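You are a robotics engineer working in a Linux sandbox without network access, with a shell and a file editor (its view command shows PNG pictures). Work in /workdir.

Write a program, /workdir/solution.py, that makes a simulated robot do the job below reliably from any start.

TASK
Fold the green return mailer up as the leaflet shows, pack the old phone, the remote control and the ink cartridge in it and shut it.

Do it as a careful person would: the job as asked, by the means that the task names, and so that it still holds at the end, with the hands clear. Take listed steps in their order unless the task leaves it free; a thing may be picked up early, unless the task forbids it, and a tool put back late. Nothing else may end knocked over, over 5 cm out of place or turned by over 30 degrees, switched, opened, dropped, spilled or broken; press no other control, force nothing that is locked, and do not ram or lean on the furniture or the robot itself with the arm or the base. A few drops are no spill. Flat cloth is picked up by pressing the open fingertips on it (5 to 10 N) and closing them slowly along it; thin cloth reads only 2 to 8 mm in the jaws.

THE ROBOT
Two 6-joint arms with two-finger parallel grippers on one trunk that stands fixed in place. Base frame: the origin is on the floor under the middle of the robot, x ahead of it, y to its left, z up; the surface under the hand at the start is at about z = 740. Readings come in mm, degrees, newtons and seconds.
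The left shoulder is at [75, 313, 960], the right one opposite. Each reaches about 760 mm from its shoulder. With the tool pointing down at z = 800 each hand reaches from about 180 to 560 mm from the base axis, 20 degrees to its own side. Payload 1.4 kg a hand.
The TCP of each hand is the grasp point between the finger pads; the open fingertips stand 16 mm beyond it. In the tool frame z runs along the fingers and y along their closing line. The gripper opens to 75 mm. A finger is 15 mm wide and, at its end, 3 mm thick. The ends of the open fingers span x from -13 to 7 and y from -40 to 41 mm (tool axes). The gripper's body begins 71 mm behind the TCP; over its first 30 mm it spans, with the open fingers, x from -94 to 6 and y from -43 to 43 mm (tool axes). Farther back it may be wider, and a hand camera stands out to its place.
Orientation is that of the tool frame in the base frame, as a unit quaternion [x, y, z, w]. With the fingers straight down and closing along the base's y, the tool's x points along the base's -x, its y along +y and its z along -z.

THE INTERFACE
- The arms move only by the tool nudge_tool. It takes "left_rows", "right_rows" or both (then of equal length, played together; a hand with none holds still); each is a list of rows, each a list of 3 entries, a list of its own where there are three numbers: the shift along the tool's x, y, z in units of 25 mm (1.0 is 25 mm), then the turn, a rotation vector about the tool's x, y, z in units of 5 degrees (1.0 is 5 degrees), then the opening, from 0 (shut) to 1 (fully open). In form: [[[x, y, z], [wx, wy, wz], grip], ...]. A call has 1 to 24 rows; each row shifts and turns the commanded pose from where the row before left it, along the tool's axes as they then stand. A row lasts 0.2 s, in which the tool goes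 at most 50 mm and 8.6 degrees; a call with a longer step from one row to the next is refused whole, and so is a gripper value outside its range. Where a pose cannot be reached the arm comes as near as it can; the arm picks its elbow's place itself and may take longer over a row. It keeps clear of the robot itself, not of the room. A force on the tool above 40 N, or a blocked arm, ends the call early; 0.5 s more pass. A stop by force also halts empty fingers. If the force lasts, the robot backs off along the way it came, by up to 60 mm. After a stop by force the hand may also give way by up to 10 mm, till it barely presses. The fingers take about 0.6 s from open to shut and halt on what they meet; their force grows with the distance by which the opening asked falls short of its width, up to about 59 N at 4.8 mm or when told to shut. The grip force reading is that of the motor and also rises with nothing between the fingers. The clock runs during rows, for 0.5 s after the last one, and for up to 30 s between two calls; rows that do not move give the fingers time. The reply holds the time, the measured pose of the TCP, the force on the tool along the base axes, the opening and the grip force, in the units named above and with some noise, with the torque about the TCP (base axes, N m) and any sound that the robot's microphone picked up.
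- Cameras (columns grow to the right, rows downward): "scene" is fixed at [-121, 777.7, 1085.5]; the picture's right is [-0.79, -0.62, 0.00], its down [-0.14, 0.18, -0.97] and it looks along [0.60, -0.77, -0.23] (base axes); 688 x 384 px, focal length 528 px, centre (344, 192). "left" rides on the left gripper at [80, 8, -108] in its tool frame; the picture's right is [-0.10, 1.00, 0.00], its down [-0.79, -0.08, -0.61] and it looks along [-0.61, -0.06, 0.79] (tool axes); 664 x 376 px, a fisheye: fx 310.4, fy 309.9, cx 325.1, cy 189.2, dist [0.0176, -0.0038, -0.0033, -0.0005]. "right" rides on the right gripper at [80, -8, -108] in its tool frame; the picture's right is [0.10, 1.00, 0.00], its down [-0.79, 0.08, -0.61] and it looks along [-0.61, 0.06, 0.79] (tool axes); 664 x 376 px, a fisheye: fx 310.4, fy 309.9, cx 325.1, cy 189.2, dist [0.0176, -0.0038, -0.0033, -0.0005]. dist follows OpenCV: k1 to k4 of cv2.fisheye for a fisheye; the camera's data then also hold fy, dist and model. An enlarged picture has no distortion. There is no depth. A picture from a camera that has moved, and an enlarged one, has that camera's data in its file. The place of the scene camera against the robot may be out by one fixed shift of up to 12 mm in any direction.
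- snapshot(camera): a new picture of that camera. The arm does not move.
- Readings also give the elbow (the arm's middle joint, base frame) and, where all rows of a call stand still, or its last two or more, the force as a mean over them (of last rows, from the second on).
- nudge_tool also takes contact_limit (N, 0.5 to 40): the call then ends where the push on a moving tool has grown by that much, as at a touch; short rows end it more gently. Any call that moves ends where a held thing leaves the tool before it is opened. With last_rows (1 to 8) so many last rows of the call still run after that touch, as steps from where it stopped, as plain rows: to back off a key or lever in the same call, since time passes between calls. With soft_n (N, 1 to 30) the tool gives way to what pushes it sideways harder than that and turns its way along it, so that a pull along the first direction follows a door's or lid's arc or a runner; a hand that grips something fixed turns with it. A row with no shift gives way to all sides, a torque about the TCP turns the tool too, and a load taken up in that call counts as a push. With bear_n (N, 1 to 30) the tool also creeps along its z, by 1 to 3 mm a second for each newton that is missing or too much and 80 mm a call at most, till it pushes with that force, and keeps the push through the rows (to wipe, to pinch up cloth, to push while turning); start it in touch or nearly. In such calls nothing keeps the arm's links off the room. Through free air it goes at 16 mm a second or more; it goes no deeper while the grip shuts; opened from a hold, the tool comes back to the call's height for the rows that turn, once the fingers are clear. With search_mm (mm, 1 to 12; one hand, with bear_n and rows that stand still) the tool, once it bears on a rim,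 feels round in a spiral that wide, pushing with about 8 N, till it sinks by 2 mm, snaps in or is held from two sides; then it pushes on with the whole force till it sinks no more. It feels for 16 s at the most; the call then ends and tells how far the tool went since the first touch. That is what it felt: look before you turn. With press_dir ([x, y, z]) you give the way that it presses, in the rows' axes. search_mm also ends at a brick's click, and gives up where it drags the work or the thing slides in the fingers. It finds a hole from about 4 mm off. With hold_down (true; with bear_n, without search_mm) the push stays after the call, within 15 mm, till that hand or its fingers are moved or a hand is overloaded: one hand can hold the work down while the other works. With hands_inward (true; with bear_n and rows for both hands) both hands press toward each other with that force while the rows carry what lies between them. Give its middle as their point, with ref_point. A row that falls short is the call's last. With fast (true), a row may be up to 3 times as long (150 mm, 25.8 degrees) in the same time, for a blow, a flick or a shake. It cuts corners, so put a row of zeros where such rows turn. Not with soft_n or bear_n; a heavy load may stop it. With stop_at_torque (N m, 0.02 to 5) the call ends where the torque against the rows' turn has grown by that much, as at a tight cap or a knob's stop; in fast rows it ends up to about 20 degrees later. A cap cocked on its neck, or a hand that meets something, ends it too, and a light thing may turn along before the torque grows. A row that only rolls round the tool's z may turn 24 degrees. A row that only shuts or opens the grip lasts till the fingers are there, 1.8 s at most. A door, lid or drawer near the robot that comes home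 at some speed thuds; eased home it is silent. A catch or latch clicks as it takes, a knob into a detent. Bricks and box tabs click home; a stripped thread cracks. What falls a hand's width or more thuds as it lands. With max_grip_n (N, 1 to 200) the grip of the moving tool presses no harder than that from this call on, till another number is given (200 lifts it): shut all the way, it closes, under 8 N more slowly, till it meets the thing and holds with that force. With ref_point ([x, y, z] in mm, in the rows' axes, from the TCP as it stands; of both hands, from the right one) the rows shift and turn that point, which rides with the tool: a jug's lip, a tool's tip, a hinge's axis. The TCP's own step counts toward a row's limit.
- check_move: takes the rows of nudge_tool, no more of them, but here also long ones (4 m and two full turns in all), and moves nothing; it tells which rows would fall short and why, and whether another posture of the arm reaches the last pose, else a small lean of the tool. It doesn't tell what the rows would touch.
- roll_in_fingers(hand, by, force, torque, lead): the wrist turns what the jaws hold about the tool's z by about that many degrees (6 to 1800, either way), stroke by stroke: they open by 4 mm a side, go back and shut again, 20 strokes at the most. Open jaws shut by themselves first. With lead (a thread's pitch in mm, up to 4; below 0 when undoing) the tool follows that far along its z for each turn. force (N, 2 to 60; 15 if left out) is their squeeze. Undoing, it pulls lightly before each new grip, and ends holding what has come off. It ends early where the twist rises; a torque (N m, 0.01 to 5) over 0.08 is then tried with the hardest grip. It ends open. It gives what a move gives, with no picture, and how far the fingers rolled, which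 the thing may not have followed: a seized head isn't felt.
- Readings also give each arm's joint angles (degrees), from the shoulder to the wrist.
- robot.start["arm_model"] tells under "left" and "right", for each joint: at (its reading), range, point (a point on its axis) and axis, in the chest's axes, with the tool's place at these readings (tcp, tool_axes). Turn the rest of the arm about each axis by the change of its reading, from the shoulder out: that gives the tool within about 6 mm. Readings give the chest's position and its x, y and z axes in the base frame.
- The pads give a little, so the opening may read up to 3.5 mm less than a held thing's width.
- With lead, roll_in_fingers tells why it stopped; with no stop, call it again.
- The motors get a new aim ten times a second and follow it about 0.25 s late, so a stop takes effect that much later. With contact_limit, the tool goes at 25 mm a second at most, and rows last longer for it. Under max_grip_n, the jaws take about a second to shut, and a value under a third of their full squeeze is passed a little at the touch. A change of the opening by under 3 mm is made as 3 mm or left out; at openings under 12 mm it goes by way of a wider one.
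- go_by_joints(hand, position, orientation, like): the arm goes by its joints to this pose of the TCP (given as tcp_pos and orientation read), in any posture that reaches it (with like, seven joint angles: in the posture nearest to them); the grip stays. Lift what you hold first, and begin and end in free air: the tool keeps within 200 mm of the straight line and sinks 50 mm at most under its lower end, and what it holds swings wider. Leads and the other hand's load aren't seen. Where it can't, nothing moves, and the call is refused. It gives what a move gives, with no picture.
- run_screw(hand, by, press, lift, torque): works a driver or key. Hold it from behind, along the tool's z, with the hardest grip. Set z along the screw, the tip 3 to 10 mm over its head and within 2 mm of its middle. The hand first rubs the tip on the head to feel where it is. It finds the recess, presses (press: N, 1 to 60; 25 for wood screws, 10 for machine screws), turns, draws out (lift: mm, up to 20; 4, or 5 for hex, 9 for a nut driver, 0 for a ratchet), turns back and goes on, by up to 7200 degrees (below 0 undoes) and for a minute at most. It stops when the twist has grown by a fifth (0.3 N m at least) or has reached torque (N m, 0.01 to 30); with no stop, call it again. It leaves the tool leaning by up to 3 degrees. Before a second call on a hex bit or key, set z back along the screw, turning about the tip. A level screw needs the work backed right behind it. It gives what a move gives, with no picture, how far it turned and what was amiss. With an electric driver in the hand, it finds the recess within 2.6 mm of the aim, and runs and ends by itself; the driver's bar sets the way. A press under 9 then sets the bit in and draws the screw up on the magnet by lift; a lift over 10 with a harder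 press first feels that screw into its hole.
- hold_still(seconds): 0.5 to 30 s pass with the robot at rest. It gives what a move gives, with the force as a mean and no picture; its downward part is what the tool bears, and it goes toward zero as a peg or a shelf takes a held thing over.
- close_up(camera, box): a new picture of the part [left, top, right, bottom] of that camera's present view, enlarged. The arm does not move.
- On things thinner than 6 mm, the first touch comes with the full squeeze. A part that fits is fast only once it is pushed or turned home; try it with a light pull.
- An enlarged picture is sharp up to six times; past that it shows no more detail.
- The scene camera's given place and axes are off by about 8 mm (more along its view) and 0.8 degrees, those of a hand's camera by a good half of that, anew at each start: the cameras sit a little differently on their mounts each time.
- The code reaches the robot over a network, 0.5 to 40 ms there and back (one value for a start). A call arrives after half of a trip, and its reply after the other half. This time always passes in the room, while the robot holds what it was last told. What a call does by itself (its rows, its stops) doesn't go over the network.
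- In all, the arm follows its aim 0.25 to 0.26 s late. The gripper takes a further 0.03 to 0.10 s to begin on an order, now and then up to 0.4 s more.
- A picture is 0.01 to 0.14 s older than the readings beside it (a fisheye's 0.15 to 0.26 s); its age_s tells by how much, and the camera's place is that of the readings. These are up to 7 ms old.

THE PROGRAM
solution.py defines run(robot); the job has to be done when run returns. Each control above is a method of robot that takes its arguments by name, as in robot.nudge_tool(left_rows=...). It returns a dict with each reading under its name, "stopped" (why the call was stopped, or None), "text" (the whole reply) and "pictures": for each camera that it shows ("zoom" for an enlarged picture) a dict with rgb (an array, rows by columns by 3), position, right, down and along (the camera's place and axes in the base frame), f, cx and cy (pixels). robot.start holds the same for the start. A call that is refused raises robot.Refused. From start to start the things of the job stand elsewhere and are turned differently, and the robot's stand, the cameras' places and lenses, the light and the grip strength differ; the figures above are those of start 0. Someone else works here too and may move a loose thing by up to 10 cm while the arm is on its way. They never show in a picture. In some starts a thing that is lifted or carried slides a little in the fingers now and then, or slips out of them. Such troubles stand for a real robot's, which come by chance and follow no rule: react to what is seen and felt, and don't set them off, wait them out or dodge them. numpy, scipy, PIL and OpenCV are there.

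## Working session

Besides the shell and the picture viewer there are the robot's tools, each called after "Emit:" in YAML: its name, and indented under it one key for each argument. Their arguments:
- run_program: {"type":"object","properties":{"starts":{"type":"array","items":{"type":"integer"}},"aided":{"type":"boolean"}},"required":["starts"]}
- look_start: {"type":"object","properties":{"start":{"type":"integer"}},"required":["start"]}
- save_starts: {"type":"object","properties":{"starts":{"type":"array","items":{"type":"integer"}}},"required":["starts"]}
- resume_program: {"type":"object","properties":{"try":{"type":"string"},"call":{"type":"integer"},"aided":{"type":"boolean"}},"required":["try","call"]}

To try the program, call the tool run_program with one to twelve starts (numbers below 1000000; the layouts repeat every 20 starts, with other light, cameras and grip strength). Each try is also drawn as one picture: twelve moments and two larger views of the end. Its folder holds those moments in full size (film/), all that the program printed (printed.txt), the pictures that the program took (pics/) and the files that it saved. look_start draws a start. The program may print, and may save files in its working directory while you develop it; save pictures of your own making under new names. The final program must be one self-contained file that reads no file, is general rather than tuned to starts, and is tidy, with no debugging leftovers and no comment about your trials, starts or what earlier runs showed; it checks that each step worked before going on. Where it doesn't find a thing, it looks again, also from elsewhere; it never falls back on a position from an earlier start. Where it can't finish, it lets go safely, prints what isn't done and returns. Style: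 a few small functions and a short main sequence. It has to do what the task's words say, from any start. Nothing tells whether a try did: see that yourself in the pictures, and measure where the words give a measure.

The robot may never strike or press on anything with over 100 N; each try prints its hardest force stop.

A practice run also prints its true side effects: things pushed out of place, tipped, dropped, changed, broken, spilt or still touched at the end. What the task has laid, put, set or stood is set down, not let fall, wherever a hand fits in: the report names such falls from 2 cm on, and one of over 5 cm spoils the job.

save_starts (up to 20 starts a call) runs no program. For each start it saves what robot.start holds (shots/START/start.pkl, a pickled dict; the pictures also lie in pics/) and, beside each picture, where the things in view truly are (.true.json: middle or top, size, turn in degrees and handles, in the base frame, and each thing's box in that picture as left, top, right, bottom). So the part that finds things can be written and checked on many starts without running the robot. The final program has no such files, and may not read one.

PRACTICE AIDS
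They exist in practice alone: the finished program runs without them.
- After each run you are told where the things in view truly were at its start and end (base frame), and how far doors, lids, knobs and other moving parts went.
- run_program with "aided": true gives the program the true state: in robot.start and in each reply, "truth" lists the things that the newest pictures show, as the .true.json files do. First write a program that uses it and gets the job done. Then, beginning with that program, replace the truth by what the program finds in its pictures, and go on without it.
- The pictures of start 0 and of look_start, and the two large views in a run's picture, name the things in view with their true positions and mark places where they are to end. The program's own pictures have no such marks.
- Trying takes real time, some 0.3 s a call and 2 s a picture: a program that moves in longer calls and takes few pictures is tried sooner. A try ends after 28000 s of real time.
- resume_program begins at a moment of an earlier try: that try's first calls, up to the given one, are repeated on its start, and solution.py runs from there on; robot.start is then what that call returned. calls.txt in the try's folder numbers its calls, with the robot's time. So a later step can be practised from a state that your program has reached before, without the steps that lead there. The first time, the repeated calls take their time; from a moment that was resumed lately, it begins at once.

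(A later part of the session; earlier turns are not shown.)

```bash
cd /workdir && cat card.py moves.py
```

```text
from eye import *
# ------------------------------------------------------ tracking the mailer

SIDE_PANELS = {
    "outer": ("base", 98.2, [(-57.5, 98.2), (-57.5, 171.4), (57.5, 171.4), (57.5, 98.2)]),
    "top": ("outer", 171.4, [(-54, 171.4), (-53.2, 178), (53.2, 178), (54, 171.4)]),
    "inner": ("top", 178, [(-53.2, 178), (-50.6, 249.3), (50.6, 249.3), (53.2, 178)]),
    "front ear": ("front", 95, [(-127.4, 95), (-125.4, 122.8), (-111.4, 147), (-62, 147), (-60.1, 95)]),
    "back ear": ("back", 95, [(127.4, 95), (125.4, 122.8), (111.4, 147), (62, 147), (60.1, 95)]),
    "wing": ("lid", 87, [(132.5, 87), (137.5, 105), (152.7, 127.4), (179, 150.7), (209.5, 150.7), (233.2, 87)])}
MIDDLE_PANELS = {
    "base": (None, 0, [(-56.5, 98.2), (56.5, 98.2)]),
    "front": ("base", -56.5, [(-119, 0), (-124.5, 9.5), (-129.7, 11), (-129.7, 95.3), (-56.5, 95.3)]),
    "back": ("base", 56.5, [(56.5, 95.3), (129.6, 95.3)]),
    "lid": ("back", 129.6, [(129.6, 87.4), (239, 87.4)]),
    "tuck": ("lid", 239, [(239, 82.4), (285.5, 82.4), (299.8, 76.4), (305.7, 62.4)])}


def ring(corners, z=0.0):
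    """Points along a polygon, so close together that a fisheye does not bend what lies between them."""
    corners = np.c_[corners, np.full(len(corners), z)]
    return np.vstack([np.linspace(a, b, 1 + int(np.linalg.norm(b - a) / 25), endpoint=False)
                      for a, b in zip(corners, np.roll(corners, -1, 0, ))])


def all_panels():
    """Each panel's parent, a point on its crease, the crease's direction and its outline in the flat blank."""
    panels = {part: (parent, np.array([u, 0, CARD / 2]), -Y if u >= 0 else Y, ring(mirrored(half)))
              for part, (parent, u, half) in MIDDLE_PANELS.items()}
    for name, s in SIDE.items():
        for part, (parent, v, corners) in SIDE_PANELS.items():
            panels[name + " " + part] = (parent if parent in MIDDLE_PANELS else name + " " + parent,
                                         np.array([0, s * v, CARD / 2]), s * X, ring(np.array(corners) * (1, s)))
    return panels


PANELS = all_panels()
ROCKS = 36


def folded(box, angles):
    """The pose of each panel; with the back wall only a little up, the lid outweighs the base."""
    back = angles.get("back", 0)
    poses = {None: box @ hinge((56.5, 0, 0), Y, back) if 0 < back < ROCKS else box}
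    for part, (parent, point, axis, _) in PANELS.items():
        poses[part] = poses[parent] @ hinge(point, axis, angles[part]) if angles.get(part) else poses[parent]
    return poses


def silhouette(picture, polygons):
    """The pixels that polygons in the base frame cover."""
    pixels = project(picture, apply(picture["into"], np.vstack(polygons)))
    pixels = np.round(np.clip(pixels, -2000, 2000) * 16).astype(np.int32)
    mask = np.zeros(picture["rgb"].shape[:2], np.uint8)
    for part in np.split(pixels, np.cumsum([len(p) for p in polygons])[:-1]):
        cv2.fillPoly(mask, [part], 1, shift=4)
    return mask


def mailer_mask(picture, poses):
    """The pixels of the faces that the panels turn to the camera."""
    eye = inv(picture["into"])[:3, 3]
    return silhouette(picture, [apply(poses[part], outline + CARD * Z * ((eye - poses[part][:3, 3]) @ poses[part][:3, 2] > 0))
                                for part, (_, _, _, outline) in PANELS.items()])


def total(weights, mask):
    return cv2.mean(weights, mask)[0] * cv2.countNonZero(mask)


def climb(score, x, strides):
    """Better the score by steps along each number and along the way gone so far, with ever shorter strides."""
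    x, best = np.array(x, float), score(x)
    for stride in strides:
        for _ in range(8):
            start = x
            for step in [*np.diag(stride * np.ones(len(x))), None]:
                for way in (x - start,) if step is None else (step, -step):
                    while (value := score(x + way)) > best:
                        x, best = x + way, value
            if x is start:
                break
    return x


def fit_mailer(pictures, box, angles, worked=(), anywhere=False):
    """The pose and the angles at which the mailer best covers what is green, and how well it does so."""
    parts = list(angles)
    first = np.array([box[0, 3], box[1, 3], heading(box)] + [angles[part] for part in parts])
    cost = np.array([0, 0, 0] + [0.005 if part in worked else 0.3 for part in parts])
    weights = []
    for picture in pictures:
        green, wood, light = cv2.split(colours(picture))
        weights.append(green - (1 - green) * np.maximum(wood, 0.4 * (light > 0.55)).astype(np.float32))

    def masks(x):
        poses = folded(planar(*x[:3]), dict(zip(parts, x[3:])))
        return [mailer_mask(picture, poses) for picture in pictures]

    def score(x):
        return sum(map(total, weights, masks(x))) - cost @ (x - first) ** 2

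    x = first
    if anywhere:
        shifts = np.arange(-160, 161, 40)
        x = max((x + np.r_[a, b, c, np.zeros(len(parts))] for a in shifts for b in shifts for c in (-25, 0, 25)), key=score)
        x = np.r_[climb(lambda y: score(np.r_[y, first[3:]]), x[:3], (16, 6)), first[3:]]
    free = np.eye(len(x))[[3 + parts.index(part) for part in worked]]
    for stride in (3, 1.5):
        tried = itertools.product(range(0, 110, 6 * max(1, len(worked))), repeat=len(worked))
        x = max([x] + [x + (angle - free @ x) @ free for angle in tried if worked], key=score)
        x = climb(score, x, (stride, stride / 3))
    good = sum(total(np.maximum(w, 0), mask) for w, mask in zip(weights, masks(x)))
    bad = sum(total(np.maximum(-w, 0), mask) for w, mask in zip(weights, masks(x)))
    return planar(*x[:3]), dict(zip(parts, x[3:])), good / (good + bad + 1000)
from card import *
# --------------------------------------------------------------- basic moves


def other(name):
    return HANDS[name == "left"]


def tool(p, lean=0, toward=0, yaw=0, at=(0, 0, TIP)):
    """The hand with its point `at` on p, turned by yaw and leaning toward the heading `toward`."""
    R = rot(rot(Z, toward) @ Y, lean) @ rot(Z, yaw) @ DOWN
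    return frame(R, np.array(p, float) - R @ np.array(at, float))


def standing(p, lean=0, toward=0, yaw=0):
    """The shut hand with the lowest corner of its fingertips at the height of p."""
    pose = tool(p, lean, toward, yaw)
    lowest = apply(pose, [(x, y, TIP) for x in (-5, 6) for y in (-2.5, 2.5)])[:, 2].min()
    return frame(p=(p[2] - lowest) * Z) @ pose


def raised(pose, height):
    return frame(p=height * Z) @ pose


def aloft(pose):
    return raised(pose, max(0, TABLE + 150 - pose[2, 3]))


def approach(rig, grip, **poses):
    """Come to the poses from above."""
    rig.move(speed=40, grips={name: grip for name in poses},
             **{name: [aloft(blend(rig[name].goal, pose, 0.85)), pose] for name, pose in poses.items()})


def press(rig, force, **poses):
    approach(rig, 0, **{name: raised(p, 40) for name, p in poses.items()})
    set_down(rig, force, **poses)


def set_down(rig, force, **poses):
    """Set shut fingertips down from above and keep them bearing down."""
    rig.move(speed=12, **{name: raised(p, 6) for name, p in poses.items()})
    rig.settle(*poses, within=1.5, tries=2)
    rig.move(speed=4, **{name: raised(p, -0.5) for name, p in poses.items()})
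    for share in (min(3, force), force):
        rig.bear(**{name: -share * Z for name in poses})


def lift(rig, height, *names):
    """Stop bearing down and rise."""
    for name in names:
        rig[name].push, rig[name].pusher = 0 * Z, TIP * Z
    rig.move(speed=15, **{name: raised(rig[name].goal, height) for name in names})


def pinch(rig, name, grasp, opening=0.5, force=200):
    """Come along the fingers' length and take card between them."""
    approach(rig, opening, **{name: grasp @ frame(p=-60 * Z)})
    rig.settle(name, within=2, tries=2)
    rig.move(speed=12, **{name: grasp})
    rig.squeeze(name, force)
    check(rig[name].width > 1.2, "the fingers found no card")


def let_go(rig, name, back=85):
    """Open a pinch a little, draw the fingers back along their length and park."""
    arm = rig[name]
    rig.bear(**{name: 0 * Z})
    rig.hold(2, **{name: max(arm.grip, min(1, (arm.width + 18) / 75))})
    arm.pusher = TIP * Z
    rig.move(speed=20, **{name: arm.goal @ frame(p=-back * Z)})
    park(rig, name)


def lookout(rig, name):
    s = SIDE[name]
    return tool((320, np.clip(rig.box[1, 3], -120, 40) + s * 250, TABLE + 220), 20, s * 100, -s * 80)


def park(rig, *names):
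    """Go up and aside, to where the hands' cameras see the mailer."""
    names = [name for name in names if np.abs(gap(rig[name].goal, lookout(rig, name))).max() > 25]
    for name in names:
        rig[name].push, rig[name].pusher = 0 * Z, TIP * Z
    if names:
        rig.move(speed=40, **{name: aloft(rig[name].goal) for name in names})
        rig.move(speed=40, grips={name: 1 for name in names}, **{name: lookout(rig, name) for name in names})
    for name in names:
        rig.anchor(name)


def track(rig, hands=HANDS, worked=()):
    """Look where the mailer is and how far its panels are folded."""
    park(rig, *hands)
    angles = {**{part: 0 for part in worked}, **rig.angle}
    for turn in (0, 25, -25):
        if turn:
            rig.move(speed=40, **{name: raised(lookout(rig, name), 30) @ frame(rot(Z, turn)) for name in hands})
        pictures = [rig.look(name) for name in hands]
        for anywhere in (False, True):
            box, angle, quality = fit_mailer(pictures, rig.box, angles, worked, anywhere)
            if quality > 0.88:
                rig.box, rig.angle = box, angle
                return
    raise Failed("the mailer is not to be seen as it should be")


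def attempt(rig, what, done, step, *args, worked=()):
    """Repeat a step till the cameras show that it has worked."""
    for _ in range(4):
        if done():
            return
        try:
            step(rig, *args)
        except (Failed, rig.robot.Refused) as trouble:
            print("%s: %s" % (what, trouble))
            back_off(rig, *HANDS)
        track(rig, worked=worked)
    check(done(), what)


def back_off(rig, *names):
    """After a mishap: let go of everything and draw back."""
    for name in names:
        for _ in range(3):
            try:
                if np.abs(gap(rig[name].pose, lookout(rig, name))).max() > 25:
                    let_go(rig, name, 70 * (rig[name].pose[2, 3] < TABLE + 230))
                break
            except (Failed, rig.robot.Refused):
                rig[name].restart()
```

```bash
cd /workdir && cat table.py fold.py tray.py
```

```text
from moves import *
# ---------------------------------------------------- the table and the blank

HIGH_VIEWS = [((300, 220, 950), 0, 0, 0), ((350, 200, 940), 25, 180, 0), ((330, 70, 930), 15, 150, -20)]
LOW_VIEWS = [((290, 130, 900), 0, 0, 0), ((250, 120, 810), 25, 90, -20), ((400, 100, 820), 20, 0, -80),
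             ((330, 20, 830), 25, 150, -30), ((380, 130, 800), 15, -90, 30), ((260, 50, 850), 10, 180, -100),
             ((400, 130, 860), 30, 60, -60)]
CELL = 4
CELLS = np.dstack(np.meshgrid(np.arange(100, 900, CELL), np.arange(-600, 600, CELL), indexing="ij"))


def tour(rig, name, views):
    """Pictures of one hand from its lookout and from the given poses."""
    s, pictures = SIDE[name], [rig.look(name)]
    for (x, y, z), lean, toward, yaw in views:
        try:
            rig.move(speed=40, **{name: tool((x, s * y, z), lean, s * toward, s * yaw)})
        except Failed:
            continue
        rig.hold(1)
        pictures.append(rig.look(name))
    park(rig, name)
    return pictures


def survey(rig, views):
    """Calibrate both arms on pictures of the flat blank, and so find it; gives the pictures."""
    for _ in range(3):
        park(rig, *HANDS)
        tours = {name: tour(rig, name, views) for name in HANDS}
        pictures, good = tours["left"] + tours["right"], []
        for picture in pictures:
            box = fit_mailer([picture], rig.box, {}, anywhere=True)[0]
            picture["blank"], picture["spread"], picture["edges"] = fit_blank(picture, picture["into"] @ box)
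            if picture["edges"] > 80:
                good.append(picture)
                rig.box = box
        if len(good) > 0.7 * len(pictures):
            tips = {name: (tours[name][0], finger_tips(tours[name], rig[name])) for name in HANDS}
            for name in HANDS:
                rig[name].clear = cv2.erode(np.float32(never_dark(tours[name]) > 0.7), np.ones((9, 9)))
            rig.box, misses = calibrate(rig, good, tips, rig.box)
            if np.mean(np.abs(misses) > 5) < 0.03:
                for name, (picture, *_) in tours.items():
                    if picture["edges"] > 80:
                        rig[name].trim = picture["blank"] @ inv(rig.box) @ rig.camera(picture)
                return [dict(p, into=inv(rig.camera(p)), clear=rig[p["hand"]].clear) for p in pictures]
    raise Failed("the flat mailer was not found")


def from_above(pictures, height):
    """The mean colours that the pictures show on the cells of a level plane, and which cells are seen at all."""
    sums, counts = 0, 0
    for picture in pictures:
        points = apply(picture["into"], np.dstack([CELLS, np.full(CELLS.shape[:2], TABLE + height)]))
        pixels = project(picture, points)
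        seen = (sample(picture["clear"], pixels) > 0.99) & (points[..., 2] > 0)
        sums, counts = sums + sample(colours(picture), pixels) * seen[..., None], counts + seen
    return sums / np.maximum(counts, 1)[..., None], counts > 0


def footprint(box, margin):
    """The cells that the flat blank covers, with a margin."""
    corners = (apply(box, np.c_[OUTLINE, 0 * OUTLINE[:, 0]])[:, :2] - CELLS[0, 0]) / CELL
    outside = cv2.fillPoly(np.ones(CELLS.shape[:2], np.uint8), [np.round(corners[:, ::-1]).astype(np.int32)], 0)
    return cv2.distanceTransform(outside, cv2.DIST_L2, 3) * CELL <= margin


def plan(rig, pictures):
    """Note the table's left edge, and choose a free place for the blank in good reach of both hands."""
    top, seen = from_above(pictures, 0)
    wood = np.where(seen & ~footprint(rig.box, 8), top[..., 1], 1)
    x, y = CELLS[:, 0, 0], CELLS[0, :, 1]
    taken = (wood < 0.4) & (x > 285)[:, None]
    table = np.percentile(wood[(x > 280) & (x < 700)], 60, axis=0)
    rig.edge = y[np.cumsum((table - 0.85) * (y > 150)).argmax()]

    def cost(place):
        box = planar(*place, 0)
        room = footprint(box, 4)
        for spot in apply(box, [(u, s * v, 0) for u, v in ((0, 262), (85, 158)) for s in (1, -1)]):
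            room |= np.linalg.norm(CELLS - spot[:2], axis=2) < 22
        return (taken & room).sum() + ((place[0] - 348 + 0.1 * abs(place[1])) / 5) ** 2 + (place[1] / 20) ** 2

    return planar(*min(((a, b) for a in range(328, 357, 4) for b in range(-88, 41, 8)), key=cost), 0)


def drag(rig, goal):
    """Draw the flat blank to the goal by two fingertips on its side walls."""
    def tips(box):
        return {name: standing(apply(box, (25, s * 150, CARD)), yaw=-s * 70) for name, s in SIDE.items()}

    start, end = tips(rig.box), tips(goal)
    press(rig, 5, **start)
    rig.move(speed=8, pushes={name: -5 * Z + 1.3 * unit(end[name][:3, 3] - start[name][:3, 3]) for name in HANDS},
             **end)
    for _ in range(3):
        rig.hold(2)
        short = {name: (end[name][:3, 3] - rig[name].pose[:3, 3]) * (1, 1, 0) for name in HANDS}
        if max(map(np.linalg.norm, short.values())) < 3:
            break
        rig.move(speed=4, **{name: frame(p=0.7 * short[name]) @ rig[name].goal for name in HANDS})
    rig.move(speed=8, pushes={name: -4 * Z for name in HANDS},
             **{name: [frame(p=gap(rig[name].goal, rig[name].pose)[:3] * (1, 1, 0)) @ rig[name].goal] * 2 for name in HANDS})
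    lift(rig, 60, *HANDS)


def stands_at(rig, goal, within):
    off = gap(rig.box, goal)
    return np.linalg.norm(off[:2]) < within and abs(off[5]) < within / 3


def lay_out(rig):
    """Find the blank, bring it to a good place and calibrate the arms on it there."""
    rig.move(speed=40, **{name: frame(p=min(0, 280 - rig[name].goal[0, 3]) * X) @ rig[name].goal for name in HANDS})
    goal = plan(rig, survey(rig, HIGH_VIEWS))
    attempt(rig, "bringing the blank into place", lambda: stands_at(rig, goal, 9), drag, goal)
    survey(rig, LOW_VIEWS)
from table import *
# ---------------------------------------------------------- creasing flaps


class Flap:
    """A flap of the blank and the hand that works it from its free edge; H lies in the crease, x outward."""

    def __init__(self, rig, name, part, crease, length, yaw, lean=10, tilt=0):
        self.rig, self.name, self.arm, self.part = rig, name, rig[name], part
        self.crease, self.length, self.yaw, self.lean, self.tilt = planar(*crease, 0), length, yaw, lean, tilt

    @property
    def H(self):
        return self.rig.box @ self.crease

    def tip(self, x, z, lean, y):
        """The hand with the fingertip that lies y toward the crease from its middle at (x, z)."""
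        corner = (6, np.sign(self.yaw) * y, TIP)
        return self.H @ tool((x, 0, z), lean, 0, self.yaw, corner) @ hinge(corner, Y, -self.tilt)

    def pad(self, radius, angle, up=0):
        """The open hand with its outer pad, `up` above the tip, on a point of the flap."""
        x, _, z = rot(Y, -angle) @ X * radius - up * rot(Y, self.lean) @ Z
        return self.tip(x, z, self.lean, -37.5)

    def go(self, speed, way, push=(0, 0, 0), angle=0):
        self.rig.move(speed=speed, pushes={self.name: self.H[:3, :3] @ rot(Y, -angle) @ push}, **{self.name: way})

    def prise(self, top):
        """Lift the flat flap: one fingertip bears on the card by the crease while the other pad takes the edge."""
        rig, arm, name = self.rig, self.arm, self.name
        opening = min(75, self.length + 4)
        foot = self.length + 7 - opening

        def bear(angles, force, share):
            arm.pusher = np.array([6, np.sign(self.yaw) * share * arm.width / 2, TIP])
            self.go(8, [self.tip(foot, CARD - 0.5, 2.8 - a, arm.width / 2) for a in angles], -force * Z)

        above = self.tip(foot, CARD, 2.8, opening / 2)
        approach(rig, opening / 75, **{name: raised(above, 70)})
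        self.go(12, raised(above, 6))
        rig.settle(name)
        bear([0, 0, 0], 4, 0)
        bear([0, 0, 0], 15, 0)
        rig.squeeze(name, 6, (self.length - foot - 12) / 75)
        bear([0, 0, 0], 15, 0.6)
        bear([2, 4, 6], 15, 1)
        bear(np.linspace(10, top, 6), 15, 1)
        check(arm.width > self.length - foot - 10, "the flap did not come up")
        self.go(4, raised(arm.goal, 3))
        rig.hold(3, **{name: 1})
        arm.pusher = TIP * Z
        self.go(20, raised(self.pad(self.length + 6, 0), 40))

    def start(self, top):
        """Prise the flap up unless it stands open already."""
        if self.rig.angle.get(self.part, 0) < 20:
            self.prise(top)
            self.rig.angle[self.part] = 12
        else:
            approach(self.rig, 1, **{self.name: raised(self.pad(self.length + 6, 0), 80)})

    def carry(self, start, top=70):
        """Put the outer pad behind the edge of the flap, which stands at `start` degrees, and carry it up."""
        up = min(self.length * np.sin(np.radians(start)) - 1, 27)
        self.go(12, frame(p=self.H[:3, 0] * 8) @ self.pad(self.length, start, up))
        self.go(4, self.pad(self.length, start, up), (-4, 0, 0))
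        self.go(8, [self.pad(self.length, a, up) for a in np.linspace(min(start + 10, top), top, 5)], (-1.5, 0, 3), top)

    def angle(self):
        """How far the outer fingertip has pushed the flap over, when that is beyond upright."""
        x, _, z = apply(inv(self.H) @ self.arm.pose, (6, -np.sign(self.yaw) * self.arm.width / 2, TIP))
        return np.degrees(np.arctan2(z - CARD / 2, x) + CARD / 2 / np.hypot(x, z)) % 360

    def overfold(self, top, seconds, force):
        """Push the flap far past upright and keep it there, so that it springs back to upright."""
        self.carry(np.clip(self.rig.angle[self.part], 12, 70))
        aim, radius = top - 6, self.length - 12
        self.go(8, [self.pad(radius, angle) for angle in np.linspace(90, aim, 4)], force * Z, aim)
        for _ in range(5):
            self.rig.hold(1)
            short = top - self.angle()
            if short < 2:
                break
            aim += min(short, 10)
            self.go(8, self.pad(radius, aim), force * Z, aim)
        self.rig.robot.hold_still(seconds=seconds)
        lift(self.rig, self.length + 10, self.name)


def pin(rig, name, u, v, lean, force, z=CARD):
    """Hold the mailer down with a hand that leans to its own side; v counts toward that side."""
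    s = SIDE[name]
    press(rig, force, **{name: rig.box @ standing((u, s * v, z), lean, s * 90, 0)})


def near_hand(rig):
    return HANDS[int(rig.box[1, 3] < 0)]


def front_wall(rig):
    name = near_hand(rig)
    flap = Flap(rig, name, "front", (-56.5, SIDE[name] * 45, 180), 73.2, SIDE[name] * 90, lean=4)
    flap.start(34)
    pin(rig, other(name), 30, 45, 35, 19)
    flap.overfold(140, 25, 3.5)
    lift(rig, 60, other(name))


def back_ear(rig, name):
    s = SIDE[name]
    flap = Flap(rig, name, name + " back ear", (82, s * 95, s * 90), 52, -s * 90,
                tilt=np.interp(-s * rig.box[1, 3], (30, 90), (15, 28)))
    flap.start(34)
    pin(rig, other(name), 5, 50, 25, 17)
    flap.overfold(152, 3, 1.5)
    lift(rig, 60, other(name))


def front_ear(rig, name):
    """Pinch an ear of the standing front wall and turn it far inward with the wrist."""
    s, part = SIDE[name], name + " front ear"
    wall = rig.box @ hinge((-56.5, 0, CARD / 2), Y, rig.angle["front"] - 90)
    crease = np.array([apply(inv(rig.box) @ wall, (-56.5, 0, 42))[0] + 2, s * 95, 42])

    def at(angle, turn=0):
        return rig.box @ hinge(crease, Z, -s * angle) @ tool(crease + s * 32 * Y, yaw=s * (90 - turn))

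    pin(rig, other(name), 0, 135, 20, 15)
    approach(rig, 0.55, **{name: raised(at(0, 20), 50)})
    rig.move(speed=12, **{name: at(0, 20)})
    rig.move(speed=4, grips={name: 0.1}, **{name: at(20)})
    rig.squeeze(name, 200)
    rig.move(speed=12, **{name: [at(angle) for angle in np.linspace(20, 150, 14)]})
    check(rig[name].width > 1.2, "the ear is not in the fingers")
    rig.robot.hold_still(seconds=12)
    rig.move(speed=12, **{name: [at(angle) for angle in np.linspace(150, 88, 7)]})
    rig.hold(2, **{name: 0.3})
    rig.angle[part] = 88
    lift(rig, 60, *HANDS)


def curl(rig, name):
    """Bend both creases of a side so far that its inner wall can be rolled over later."""
    s = SIDE[name]
    flap = Flap(rig, name, name + " inner", (0, s * 174.7, s * 90), 74.7, -s * 90)
    flap.start(38)
    pin(rig, other(name), 0, 0, 20, 17)
    flap.carry(10, 65)
    flap.go(16, [flap.pad(flap.length, 45, 13), flap.pad(flap.length + 12, 25, 13)])
    flap.carry(22, 70)

    def on_inner_wall(outer, inner):
        x, _, z = rot(Y, -outer) @ X * 76.5 + rot(Y, -outer - inner) @ X * 50
        return flap.tip(x - 76.5, z, 15, -37.5)

    way = [on_inner_wall(*angles) for angles in ((5, 75), (15, 80), (30, 85), (45, 95))]
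    for pose in way:
        flap.go(8, pose, (-2, 0, 0))
    flap.go(16, [way[2], frame(p=rig.box[:3, 1] * s * 30) @ way[2]])
    lift(rig, 60, *HANDS)


def crease_flaps(rig):
    def beyond(part, angle):
        return lambda: rig.angle.get(part, 0) > angle

    attempt(rig, "folding the front wall", beyond("front", 72), front_wall, worked=["front"])
    for ear, step in (("back ear", back_ear), ("front ear", front_ear)):
        for name in HANDS:
            part = name + " " + ear
            attempt(rig, "folding the " + part, beyond(part, 68), step, name, worked=[part] * (step is back_ear))
    for name in HANDS:
        attempt(rig, "curling the %s side" % name, beyond(name + " outer", 12), curl, name,
                worked=[name + " outer", name + " inner"])
from fold import *
# --------------------------------------------------------- building the tray

WORK_X = 365


def raise_back_wall(rig, name, start, end):
    """Take the back wall, which stands at `start` degrees, by the ear on the hand's side and turn it up."""
    s, arm, helper = SIDE[name], rig[name], rig[other(name)]
    grasp = tool((88 + start / 5, s * 95.5, 22), end - 47, 0, 0)

    def turned(angle):
        return rig.box @ hinge((56.5, 0, CARD / 2), Y, -angle) @ grasp

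    pinch(rig, name, turned(start), 0.4)
    arm.pusher = apply(inv(grasp), (56.5, s * 95, 0))
    if start:
        slide = frame(p=(WORK_X + 5 - rig.box[0, 3]) * X)
        rig.move(speed=6, **{hand.name: slide @ hand.goal for hand in (arm, helper) if hand.width < 10})
        rig.box = slide @ rig.box
        if helper.width < 10:
            let_go(rig, helper.name)
    rig.move(speed=8, pushes={name: -3 * Z}, **{name: turned(start + 3)})
    rig.move(speed=8, pushes={name: -5 * Z}, **{name: [turned(a) for a in np.linspace(start + 8, end, 6)]})
    rig.hold(1)
    check(arm.width > 1.2, "the back wall's ear slipped away")
    rig.box, rig.angle["back"] = frame(p=gap(arm.goal, arm.pose)[:3] * (1, 1, 0)) @ rig.box, end - 3


def side_wall(rig, name, u, tilt):
    s = SIDE[name]
    return Flap(rig, name, name + " outer", (u, s * 98.2, s * 90), 73.2, -s * 90, tilt=tilt)


def roll(rig, name):
    """With the open fingers astride a curled side, raise its outer wall and roll its inner wall into the tray."""
    flap = side_wall(rig, name, -5, 25)
    outer, inner = rig.angle[name + " outer"], rig.angle.get(name + " top", 0) + rig.angle[name + " inner"]

    def on_inner_wall(first, second, lean, off=0):
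        first, second = max(first, outer), max(second, inner)
        x, _, z = rot(Y, -first) @ X * 76.5 + rot(Y, -first - second) @ X * 42
        return flap.tip(x + off, z, lean, 31)

    behind = on_inner_wall(0, 0, 48, 40)
    rig.move(speed=30, grips={name: 62 / 75}, **{name: [raised(behind, 70), behind]})
    for angles in ((0, 0, 48), (outer + 8, 58, 48), (58, 66, 46), (72, 70, 42), (85, 74, 37)):
        flap.go(8, on_inner_wall(*angles), (-1.5, 0, 0))
    flap.go(8, flap.tip(-50, 80, 30, 31), (-1.5, 0, 0))
    for z, lean, width in ((48, 12, 55), (42, 0, 48), (30, 0, 38), (18, 0, 28)):
        rig.move(speed=5, grips={name: width / 75}, pushes={name: flap.H[:3, :3] @ (-1, 0, -2)},
                 **{name: flap.tip(1.4, z, lean, -width / 2)})
    rig.move(speed=5, **{name: flap.tip(1.4, 20, 0, -7)})
    rig.hold(4, **{name: 12 / 75})


def latch(rig, name):
    """Keep the double wall together with the fingers and press on its top with the palm till the tabs click."""
    flap, arm = side_wall(rig, name, 10, 35), rig[name]
    rig.move(speed=5, **{name: flap.tip(1.4, 16, 0, -5)})
    rig.squeeze(name, 4)
    check(arm.width > 6, "the inner wall is not between the fingers")
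    arm.pusher, rig.heard = np.array([6, 0, -66]), []
    for force in (8, 16, 20, 23, 26, 29):
        rig.move(speed=3, pushes={name: rig.box[:3, :3] @ (0.1, 0, -1) * force}, **{name: [flap.tip(1.4, 8, 0, -5)] * 3})
        rig.hold(1)
        if "click" in str(rig.heard):
            break
    rig.move(speed=3, pushes={name: 0 * Z}, **{name: [flap.tip(1.4, 16, 0, -5)] * 3})
    check("click" in str(rig.heard), "the tabs did not click")
    rig.angle.update({name + " outer": 90, name + " top": 80, name + " inner": 100, "front": 88, "back": 88})
    rig.latched.add(name)
    let_go(rig, name)


def build_side(rig, name):
    """Roll one side over the ears while the other hand holds the back wall up, or the finished side."""
    holder = other(name)
    if holder in rig.latched:
        pinch(rig, holder, side_wall(rig, holder, 5, 35).tip(1.4, 26, 0, -5), 0.45, 15)
        rig.bear(**{holder: -5 * Z})
    else:
        if rig.angle.get("back", 0) < ROCKS:
            raise_back_wall(rig, name, 0, 47)
        raise_back_wall(rig, holder, rig.angle["back"], 90)
    track(rig, [name], [name + " outer", name + " inner"])
    roll(rig, name)
    latch(rig, name)
    let_go(rig, holder)


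def build_tray(rig):
    first = near_hand(rig)
    for name in (first, other(first)):
        attempt(rig, "rolling the %s side" % name, lambda: name in rig.latched and rig.angle[name + " outer"] > 80,
                build_side, name, worked=["back", name + " outer", name + " inner"])


def slide_tray(rig, goal):
    """Pinch the front wall and slide the tray over the table."""
    name = near_hand(rig)
    grasp = tool((-57, SIDE[name] * 45, 50), yaw=-SIDE[name] * 90)
    pinch(rig, name, rig.box @ grasp, 0.4, 30)
    rig.move(speed=8, **{name: goal @ grasp})
    rig.settle(name, within=2, tries=3)
    rig.box = goal
    let_go(rig, name, 60)


def place_tray(rig, x, y):
    goal = planar(x, y, 0)
    attempt(rig, "sliding the tray", lambda: stands_at(rig, goal, 12), slide_tray, goal)
```

```bash
cd /workdir && cat things.py lid.py dev.py exp.py; cat last.sh L.sh ck.sh
```

```text
from tray import *
# ------------------------------------------------------------------ packing

THINGS = {"old phone": (102, 44), "remote control": (110, 38), "ink cartridge": (77, 48)}
THICK = 16.0


def bar(length, width, angle):
    """A filter that averages over a turned rectangle of cells."""
    u, v = np.moveaxis((np.mgrid[-18:19, -18:19].T * CELL) @ rot(Z, angle)[1::-1, :2], 2, 0)
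    return np.float32((np.abs(u) <= length / 2) & (np.abs(v) <= width / 2))


def thing_places(rig, pictures):
    """Where something of about a thing's size breaks the table's wood: x, y and heading."""
    top, seen = from_above(pictures, THICK / 2)
    odd = np.float32((1 - 2 * top[..., 1]) * seen * (CELLS[..., 1] < rig.edge))
    angles, scores, places = np.arange(0, 180, 15), [], []
    for angle in angles:
        inside, around = bar(72, 32, angle), bar(140, 84, angle) - bar(120, 64, angle)
        scores.append(np.minimum(cv2.filter2D(odd, -1, inside / inside.sum()), 0.7)
                      + np.minimum(cv2.filter2D(-odd, -1, around / around.sum()), 0.7)
                      + 0.1 * cv2.filter2D(odd, -1, (inside - around) / inside.sum()))
    scores = np.array(scores) * (CELLS[..., 0] > 220)
    while len(places) < 8 and scores.max() > 0.75:
        k, i, j = np.unravel_index(scores.argmax(), scores.shape)
        places.append(np.r_[CELLS[i, j], angles[k]])
        scores[:, np.linalg.norm(CELLS - CELLS[i, j], axis=2) < 42] = 0
    return places


def find_things(rig, pictures):
    """The poses of the things that lie on the table in these pictures."""
    for picture in pictures:
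        hidden = cv2.dilate(mailer_mask(picture, folded(rig.box, rig.angle)), np.ones((11, 11)))
        picture["clear"] = rig[picture["hand"]].clear * (1 - hidden)
    weights = [(1 - 2 * colours(p)[..., 1]) * p["clear"] for p in pictures]

    def masks(x, size):
        corners = [(a * size[0] / 2, b * size[1] / 2) for a, b in ((1, 1), (1, -1), (-1, -1), (-1, 1))]
        layers = [apply(planar(*x), ring(corners, z)) for z in np.linspace(0, THICK - 1, 4)]
        return [silhouette(picture, layers) for picture in pictures]

    def score(x, size):
        return sum(map(total, weights, masks(x, size)))

    found = []
    for place in thing_places(rig, pictures):
        x, size = max(((climb(lambda x: score(x, size), place, (4, 1.5)), size) for size in THINGS.values()),
                      key=lambda fit: score(*fit))
        rim = [wide - mask for wide, mask in zip(masks(x, np.add(size, 30)), masks(x, np.add(size, 8)))]
        inside, around = (sum(map(total, weights, m)) / (sum(total(p["clear"], k) for p, k in zip(pictures, m)) + 50)
                          for m in (masks(x, size), rim))
        if inside > 0.5 and around < -0.2 and all(np.linalg.norm(x[:2] - spot[:2, 3]) > 30 for spot in found):
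            found.append(planar(*x))
    return found


def search_table(rig, views):
    pictures = []
    for x, v, z, lean, yaw in views:
        rig.move(speed=40, **{name: tool((x, rig.box[1, 3] + s * v, z), lean, 180, s * yaw) for name, s in SIDE.items()})
        rig.hold(1)
        pictures += [rig.look(name) for name in HANDS]
    park(rig, *HANDS)
    return find_things(rig, pictures + [rig.look(name) for name in HANDS])


def outward(arm, spot):
    return np.degrees(np.arctan2(*(spot[:2, 3] - arm.points[0, :2])[::-1]))


def hover(rig, name, spot, grasp):
    """Come over a thing with the open hand and look again, till it lies where it is expected."""
    for _ in range(4):
        approach(rig, 1, **{name: raised(grasp(spot), 60)})
        rig.hold(1)
        found = find_things(rig, [rig.look(name)])
        check(found, "the thing is not where it was seen")
        expected, spot = spot, min(found, key=lambda seen: np.linalg.norm(gap(spot, seen)[:2]))
        moved = np.linalg.norm(gap(expected, spot)[:2])
        check(moved < 60, "the thing is not where it was seen")
        if moved < 25:
            return spot
    raise Failed("the thing does not lie still")


def tow(rig, name, spot, goal):
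    """Draw a thing over the table by a fingertip on its top."""
    arm = rig[name]

    def on_top(spot):
        poses = [standing(spot[:3, 3] + THICK * Z, lean, outward(arm, spot) + 180, outward(arm, spot))
                 for lean in range(10, 56, 5)]
        return next((p for p in poses if all(arm.solve(raised(p, z), arm.aim)[1] < 0.5 for z in (-10, 70))), poses[-1])

    spot = hover(rig, name, spot, on_top)
    rig.hold(4, **{name: 0})
    set_down(rig, 4, **{name: on_top(spot)})
    rig.move(speed=10, pushes={name: -4 * Z + 2 * unit(goal - spot[:3, 3])}, **{name: standing(goal + (THICK - 0.5) * Z)})
    rig.hold(1)
    lift(rig, 60, name)
    return planar(*goal[:2], 0)


def pick(rig, name, spot):
    """Take a thing by its long sides and lift it a little."""
    arm = rig[name]

    def grasp(spot):
        yaw = SIDE[name] * ((SIDE[name] * heading(spot) + 125) % 180 - 125)
        return tool(spot[:3, 3] + 3 * Z, yaw=yaw)

    spot = hover(rig, name, spot, lambda spot: tool(spot[:3, 3] + 3 * Z))
    rig.move(speed=25, **{name: [raised(grasp(spot), 60), raised(grasp(spot), 30)]})
    rig.settle(name, within=2, tries=2)
    rig.move(speed=8, **{name: grasp(spot)})
    rig.squeeze(name, 35)
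    rig.move(speed=10, **{name: raised(grasp(spot), 20)})
    check(30 < arm.width < 54, "the thing is not in the fingers")


def lay_in(rig, name, level):
    """Carry the held thing over the side wall and set it down on those that lie in the tray."""
    s, arm, width = SIDE[name], rig[name], rig[name].width
    lean, v = 17 - 2 * level, -8

    def at(u, v, z):
        return rig.box @ tool((u, v, z), lean, 180, -s * 90)

    z = CARD + THICK * level + 3 + width / 2 * np.sin(np.radians(lean))
    for way in (at(-20, s * 235, 25), [at(-12, s * 180, 100), at(8, v, 100)]):
        rig.move(speed=20, **{name: way})
        check(abs(arm.width - width) < 5, "the thing slipped out")
    rig.settle(name, within=2, tries=2)
    rig.move(speed=8, **{name: at(16, v, z + 10)})
    rig.settle(name, within=1.5, tries=2)
    rig.move(speed=3, **{name: at(16, v, z - 1)})
    rig.hold(3, **{name: (width + 9) / 75})
    rig.move(speed=12, **{name: [at(16, v, z + 20), at(4, v, 110)]})
    rig.move(speed=30, **{name: at(-10, s * 200, 130)})


def fetch(rig, spot, level):
    """Make room for the arm, draw the thing up beside the tray and put it in."""
    name = HANDS[int(spot[1, 3] < rig.box[1, 3])]
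    s, shoulder = SIDE[name], rig[name].points[0]
    passing = np.interp(420, (shoulder[0], spot[0, 3]), (shoulder[1], spot[1, 3]))
    limit = max(min(s * passing - 225, rig.edge - 305 if s > 0 else np.inf), -100)
    if s * rig.box[1, 3] > limit + 12:
        place_tray(rig, 350, s * limit)
    beside = np.array([320, rig.box[1, 3] + s * 245, TABLE])
    if np.linalg.norm(spot[:3, 3] - beside) > 30:
        spot = tow(rig, name, spot, beside)
    pick(rig, name, spot)
    lay_in(rig, name, level)


def pack(rig):
    """Put things in till none is left on the table."""
    packed = 0
    for _ in range(10):
        spots = search_table(rig, [(290, 230, 950, 0, 0), (340, 220, 940, 25, 0)])
        if len(spots) + packed < len(THINGS):
            spots = search_table(rig, [(290, 230, 980, 0, 40), (340, 250, 980, 35, 20), (330, 210, 990, 25, -30)])
        if not spots:
            return
        try:
            fetch(rig, min(spots, key=lambda p: (p[1, 3] > rig.box[1, 3], p[0, 3])), max(packed, len(THINGS) - len(spots)))
            packed += 1
        except (Failed, rig.robot.Refused) as trouble:
            print("packing: %s" % trouble)
            back_off(rig, *HANDS)
        track(rig)
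    raise Failed("packing")
from things import *
# ---------------------------------------------------------------------- lid

LID_HINGE = np.array([57.4, 0, 74.5])
LID = 109.4


def forward(angle):
    """The direction that has turned from upright toward the front by that angle."""
    return rot(Y, -angle) @ Z


def bend(rig, name, grasp, point, axis, angles, width, push, seconds):
    """Pinch a flap and turn it with the wrist, then open the fingers and push it on with one of them."""
    B, arm, (wrist, top, rest) = rig.box, rig[name], angles
    out = unit(apply(grasp, TIP * Z) - point)
    finger = -np.sign(np.cross(axis, out) @ grasp[:3, 1]) * Y

    def at(angle, width=CARD):
        turned = hinge(point, axis, min(angle, wrist)) @ grasp
        tip = apply(hinge(point, axis, angle) @ grasp, TIP * Z)
        return B @ frame(p=tip - apply(turned, TIP * Z + finger * (width - CARD) / 2)) @ turned

    def reached():
        rig.hold(1)
        p = apply(inv(B) @ arm.pose, TIP * Z + finger * (arm.width - CARD) / 2) - point
        return np.degrees(np.arctan2(p @ np.cross(axis, out), p @ out)) % 360

    pinch(rig, name, at(0))
    arm.pusher = apply(inv(grasp), point)
    rig.move(speed=12, pushes={name: B[:3, :3] @ push * (0.3 if push[2] else 0)}, **{name: [at(a) for a in np.linspace(5, wrist, 12)]})
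    arm.pusher = TIP * Z + finger * width / 2
    rig.move(speed=5, grips={name: width / 75}, **{name: at(wrist + 5, width)})
    now, share = reached(), 1
    for _ in range(10):
        rig.move(speed=4, pushes={name: B[:3, :3] @ push * share}, **{name: at(min(now + 18, top + 2), width)})
        before, now = now, reached()
        if now > top - 2:
            break
        share = min(1.75, share + 0.25 * (now < before + 8))
    rig.robot.hold_still(seconds=seconds)
    rig.move(speed=10, pushes={name: 0 * Z}, **{name: [at(a, width) for a in np.linspace(top - 15, rest, 4)]})
    arm.pusher = TIP * Z
    rig.move(speed=15, **{name: arm.goal @ frame(p=-55 * Z)})
    park(rig, name)


def crease_wing(rig, name):
    """Crease a wing square, while the other hand holds the lid by the tuck."""
    s, holder = SIDE[name], other(name)
    pinch(rig, holder, rig.box @ tool(LID_HINGE + (0, -s * 68, LID + 25), 70, -s * 90, s * 90))
    bend(rig, name, tool((57.4, s * 135, 136), 58, s * 90, -s * 90), np.array([57.4, s * 87, 136]), s * Z,
         (124, 156, 88), 17, np.array([1, -s * 0.5, 0]), 14)
    let_go(rig, holder, 50)
    rig.angle[name + " wing"] = 90


def crease_tuck(rig, name):
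    s, apex = SIDE[name], LID_HINGE + (0, SIDE[name] * 20, LID)
    pin(rig, other(name), -25, 93, 35, 10, 77)
    bend(rig, name, tool(apex + 52 * Z, 45, s * 90, -s * 90), apex, -Y, (68, 111, 55), 32, np.array([2, 0, -5]), 5)
    lift(rig, 40, other(name))


def shut(rig, name):
    """Astride the tuck's crease: bend the tuck in past the front wall, then press the lid down."""
    s, B, reach = SIDE[name], rig.box, 50
    lid, tuck = rig.angle["back"] + rig.angle.get("lid", 0) - 90, rig.angle["tuck"]

    def astride(lid, tuck, width, lean, finger):
        apex = LID_HINGE + (0, s * 10, 0) + LID * forward(lid)
        if finger < 0:
            p = apex + reach * forward(lid + tuck) - 1.4 * forward(lid + tuck + 90)
        else:
            p = apex - reach * forward(lid) - 1.4 * forward(lid + 90)
        corner = (6, finger * s * width / 2, TIP)
        return B @ tool(p, lean, 180, -s * 90, corner) @ hinge(corner, Y, -np.interp(lid, (60, 90), (58, 25)))

    def go(lid, tuck, width, lean, finger, down):
        rig[name].pusher = np.array([6, (finger > 0) * s * width / 2, TIP])
        rig.move(speed=6, grips={name: width / 75}, pushes={name: -down * Z},
                 **{name: astride(lid, tuck, width, lean, finger)})

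    first = astride(lid, tuck, 75, -32, -1)
    rig.move(speed=35, grips={name: 1}, **{name: [frame(p=B[:3, 1] * s * 50) @ raised(first, 35), raised(first, 20)]})
    rig.move(speed=15, **{name: raised(first, 5)})
    rig.settle(name, within=2, tries=2)
    go(lid, tuck + 3, 75, -32, -1, 2)
    for lid, tuck, down in ((lid + 6, 90, 3), (lid + 12, 100, 3), (25, 106, 3.5), (38, 114, 3.5), (50, 118, 3.5), (60, 118, 3.5),
                            (68, 114, 3.5)):
        go(lid, tuck, min(75, 2 * reach * np.cos(np.radians(tuck / 2)) + 2.4), np.clip(lid + tuck / 2 - 90, -32, 24), -1, down)
    B = frame(p=gap(rig[name].goal, rig[name].pose)[:3] * (1, 1, 0)) @ B
    for lid, width, lean, down in ((76, 75, 3, 7), (91, 75, -3, 11)):
        go(lid, 90, width, lean, 1, down)
    rig.robot.hold_still(seconds=20)
    rig[name].pusher = TIP * Z
    lift(rig, 120, name)


def close(rig):
    place_tray(rig, 366, -35)
    for name in HANDS:
        attempt(rig, "creasing the %s wing" % name, lambda: rig.angle.get(name + " wing", 0) > 75, crease_wing, name,
                worked=[name + " wing"])
    attempt(rig, "creasing the tuck flap", lambda: rig.angle.get("tuck", 0) > 55, crease_tuck, "left", worked=["lid", "tuck"])
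    place_tray(rig, 362, -38)
    attempt(rig, "shutting the lid", lambda: rig.angle["lid"] > 85, shut, "left", worked=["lid", "tuck"])
import pickle, glob, os, time, traceback, sys
np.set_printoptions(precision=1, suppress=True, linewidth=220)
def log(*a):
    with open('log.txt','a') as f: print(*a,file=f)
def brief(*a):
    log('##',*a)
import builtins;print_=builtins.print
SHORT={'front wall':'F','back wall':'B','lid':'Lid','tuck flap':'Tuck'}
PART={'front':'F','back':'B','lid':'Lid','tuck':'Tuck'}
for _h in HANDS:
    for _t,_p,_k in(('front ear','front ear','fe'),('back ear','back ear','be'),('outer wall','outer','o'),('wall top','top','t'),('inner wall','inner','i'),('lid wing','wing','w')):
        SHORT[_h+' '+_t]=PART[_h+' '+_p]=_h[0]+_k
def I(v): return '['+' '.join('%d'%round(x) for x in v)+']'
def absorb(rig,reply):
    T=rig.__dict__.setdefault('truth',{})
    for x in reply.get('truth',[]):
        k=x['name'].replace('green return mailer ','')
        if k in SHORT: T[SHORT[k]]=x['now']
        elif k=='green return mailer': T['box']=(*x['centre'],x['yaw']+90,x['tilt'])
        elif k in('old phone','remote control','ink cartridge'): T[k.split()[-1][:4]]=(*x['centre'],x['yaw']+90,x.get('tilt',0))
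def changes(rig):
    old=rig.__dict__.setdefault('old',{});ch=[]
    for k,a in rig.__dict__.get('truth',{}).items():
        if np.abs(np.array(a)-np.array(old.get(k,0))).max()>1.5: ch.append('%s=%s'%(k,I(a) if np.ndim(a) else '%.0f'%a));old[k]=a
    return ' '.join(ch)
def who():
    f=sys._getframe(2);n=[]
    while f:
        c=f.f_code.co_name
        if c not in('play','move','_logged','_track','<module>','run','trial','attempt','go','bear','<lambda>','_survey') and f.f_globals is globals(): n.append(c)
        f=f.f_back
    return '<'.join(n[:2])
_send=Rig.send
def _logged(rig,rows,**o):
    try: return _send(rig,rows,**o)
    finally:
        absorb(rig,rig.reply);s=''
        for h in rows:
            a=rig[h];d=inv(rig.box)[:3,:3]@gap(a.goal,a.pose)[:3]
            s+=' %s%s o%s w%.1f'%(h[0].upper(),I(apply(inv(rig.box)@a.pose,TIP*Z)),I(d),a.width)+(' f%s'%I(a.force) if np.abs(a.push).max()>7 else '')
        snd=[str(v) for k,v in rig.reply.items() if 'sound' in k or 'hear' in k]
        log('%.0f'%rig.reply['time_s'],who()+s,changes(rig),*snd)
        t=[l[:90] for l in rig.reply['text'].split('\n') if 'stopped' in l or 'out of reach' in l]
        if t: brief('!',who(),t)
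Rig.send=_logged
_look=Rig.look
def _looked(rig,name):
    snap=rig.robot.snapshot
    class R:
        def snapshot(s,**k):
            r=snap(**k);absorb(rig,r);return r
    rob,rig.robot=rig.robot,R()
    try: p=_look(rig,name)
    finally: rig.robot=rob
    p['truth']=dict(rig.__dict__.get('truth',{}));rig.__dict__.setdefault('pics',[]).append(p);return p
Rig.look=_looked
def dump(rig,tag,**more):
    rig.n=rig.__dict__.get('n',0)+1
    pics=[{k:v for k,v in p.items() if k!='colours'} for p in rig.__dict__.pop('pics',[])]
    pickle.dump(dict(pics=pics,box=rig.box,angle=dict(rig.angle),off=rig.__dict__.get('off'),**more),open('d%02d_%s.pkl'%(rig.n,tag),'wb'))
def truebox(rig):
    b=rig.truth.get('box');return planar(b[0],b[1],b[3]) if b else rig.box
def mark(rig,name):
    rig.hold()
    d={k:v for k,v in rig.__dict__.items() if k not in('robot','arms','pics')}
    pickle.dump((d,{h:rig[h].__dict__ for h in HANDS}),open('ck_%s_%.1f.pkl'%(name,rig.reply['time_s']),'wb'))
def restore(robot):
    best=None
    for f in sorted(glob.glob('/workdir/runs/*/ck_*.pkl'),reverse=True):
        if abs(float(f.split('_')[-1][:-4])-robot.start['time_s'])<0.15 and os.path.getsize(f)>0:
            d,arms=pickle.load(open(f,'rb'))
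            e=sum(np.abs(np.array(d['reply'][h+'_tcp_pos'])-robot.start[h+'_tcp_pos']).sum() for h in HANDS)
            if best is None or e<best[0]-0.3: best=(e,f,d,arms)
    e,f,d,arms=best;log('restored',f,e)
    rig=Rig.__new__(Rig);rig.__dict__.update(d);rig.robot=robot;rig.arms={}
    for h in HANDS:
        rig.arms[h]=Arm.__new__(Arm);rig[h].__dict__.update(arms[h])
    return rig
_fit=fit_mailer
def fit_mailer(*a,**k):
    r=_fit(*a,**k);fit_mailer.q=r[2];return r
_track=track
def track(rig,hands=HANDS,worked=()):
    before=(rig.box,dict(rig.angle))
    try: _track(rig,hands,worked)
    finally:
        e=gap(rig.__dict__.get('off',np.eye(4))@truebox(rig),rig.box)
        T=rig.__dict__.get('truth',{})
        ang=' '.join('%s=%.0f/%.0f'%(PART[k],a,T.get(PART[k],np.nan)) for k,a in rig.angle.items() if k in worked or abs(a-T.get(PART[k],a))>4)
        brief('%.0f'%rig.reply['time_s'],who(),I([*rig.box[:2,3],heading(rig.box)]),'e%.1f,%.1f,%.1f q%.2f'%(*e[[0,1,5]],fit_mailer.q),ang)
        dump(rig,'track',before=before,worked=list(worked))
    if len(hands)==2: mark(rig,'t%d'%rig.n)
_cal=calibrate
def calibrate(*a):
    r=_cal(*a);calibrate.m=r[1];calibrate.n=len(a[1]);return r
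_survey=survey
def survey(rig,views):
    try: r=_survey(rig,views)
    except Exception: dump(rig,'survey');raise
    rig.off=rig.box@inv(truebox(rig));m=calibrate.m
    brief('survey n%d'%calibrate.n,I([*rig.box[:2,3],heading(rig.box)]),'off',gap(truebox(rig),rig.box)[[0,1,5]],'max %.1f rms %.2f'%(np.abs(m).max(),m[36:].std()),'tips',np.abs(m[-8:]).max().round(1))
    rig.pics=r;dump(rig,'survey',arms={h:rig[h].__dict__ for h in HANDS});mark(rig,'s%d'%rig.n);return r
_plan=plan
def plan(rig,p):
    g=_plan(rig,p);brief('plan',g[:2,3],'edge',rig.edge);return g
_find=find_things
def find_things(rig,pics):
    r=_find(rig,pics);T=rig.truth;o=''
    for p in r:
        k=min(('phon','cont','cart'),key=lambda k:np.linalg.norm(np.array(T.get(k,(0,0))[:2])-p[:2,3]))
        if k in T: e=gap(rig.off@planar(*T[k][:2],T[k][3]),p);o+=' %s%s e%.0f,%.0f,%.0f'%(k,I(p[:2,3]),e[0],e[1],(e[5]+90)%180-90)
    brief('things',len(pics),o);rig.pics=pics;dump(rig,'things',edge=rig.edge);return r
def print(*a,**k):
    if 'file' in k: return print_(*a,**k)
    brief('SAY',str(a[0]).split('\n')[0][:160])
def scene(rig,p=(0,0,40),size=160):
    c=rig.scene
    P=apply(inv(camera_pose(c)),apply(rig.box,p));x,y=project(c,P);w=size/P[2]*c['f']
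    rig.robot.close_up(camera='scene',box=[int(max(0,x-w*1.4)),int(max(0,y-w)),int(min(688,x+w*1.4)),int(min(384,y+w))])
def run(robot):
    try:
        if robot.start['time_s']>1: rig=restore(robot)
        else: rig=Rig(robot);rig.scene={k:v for k,v in robot.start['pictures']['scene'].items() if k!='rgb'};absorb(rig,robot.start)
        trial(rig);brief('END',rig.truth and {k:round(v) for k,v in rig.truth.items() if np.ndim(v)==0})
    except (Failed,robot.Refused) as e: brief('FAILED',str(e)[:200],[(f.name,f.lineno) for f in traceback.extract_tb(e.__traceback__)[2:5]])
    except Exception as e: brief(traceback.format_exc()[-700:])
def trial(rig):
    if not rig.angle: lay_out(rig)
    if len(rig.latched)<2:
        crease_flaps(rig);build_tray(rig)
    if 'left wing' not in rig.angle: pack(rig)
    close(rig)
#!/bin/bash
# brief logs of the newest N tries
for d in $(ls -d /workdir/runs/* | tail -${1:-1}); do echo "== $(basename $d)"; grep '^##' $d/log.txt | cut -c4-${2:-170}; done
#!/bin/bash
awk -v a=$2 -v b=$3 '$1+0>=a && $1+0<=b && $1!="##"' /workdir/runs/$1*/log.txt | grep -v '^[0-9]* hold<\(settle\|mark\|tour\)' | grep "${5:-.}" | cut -c1-${4:-130}
#!/bin/bash
d=$(ls -d /workdir/runs/$1*)
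for f in $(ls $d/ck_*.pkl | sort -t_ -k4 -n); do t=${f##*_}; t=${t%.pkl}; echo -n "$(basename $f .pkl | cut -c4-):$(grep " $t s nudge" $d/calls.txt | tail -1 | cut -d' ' -f1) "; done; echo
```

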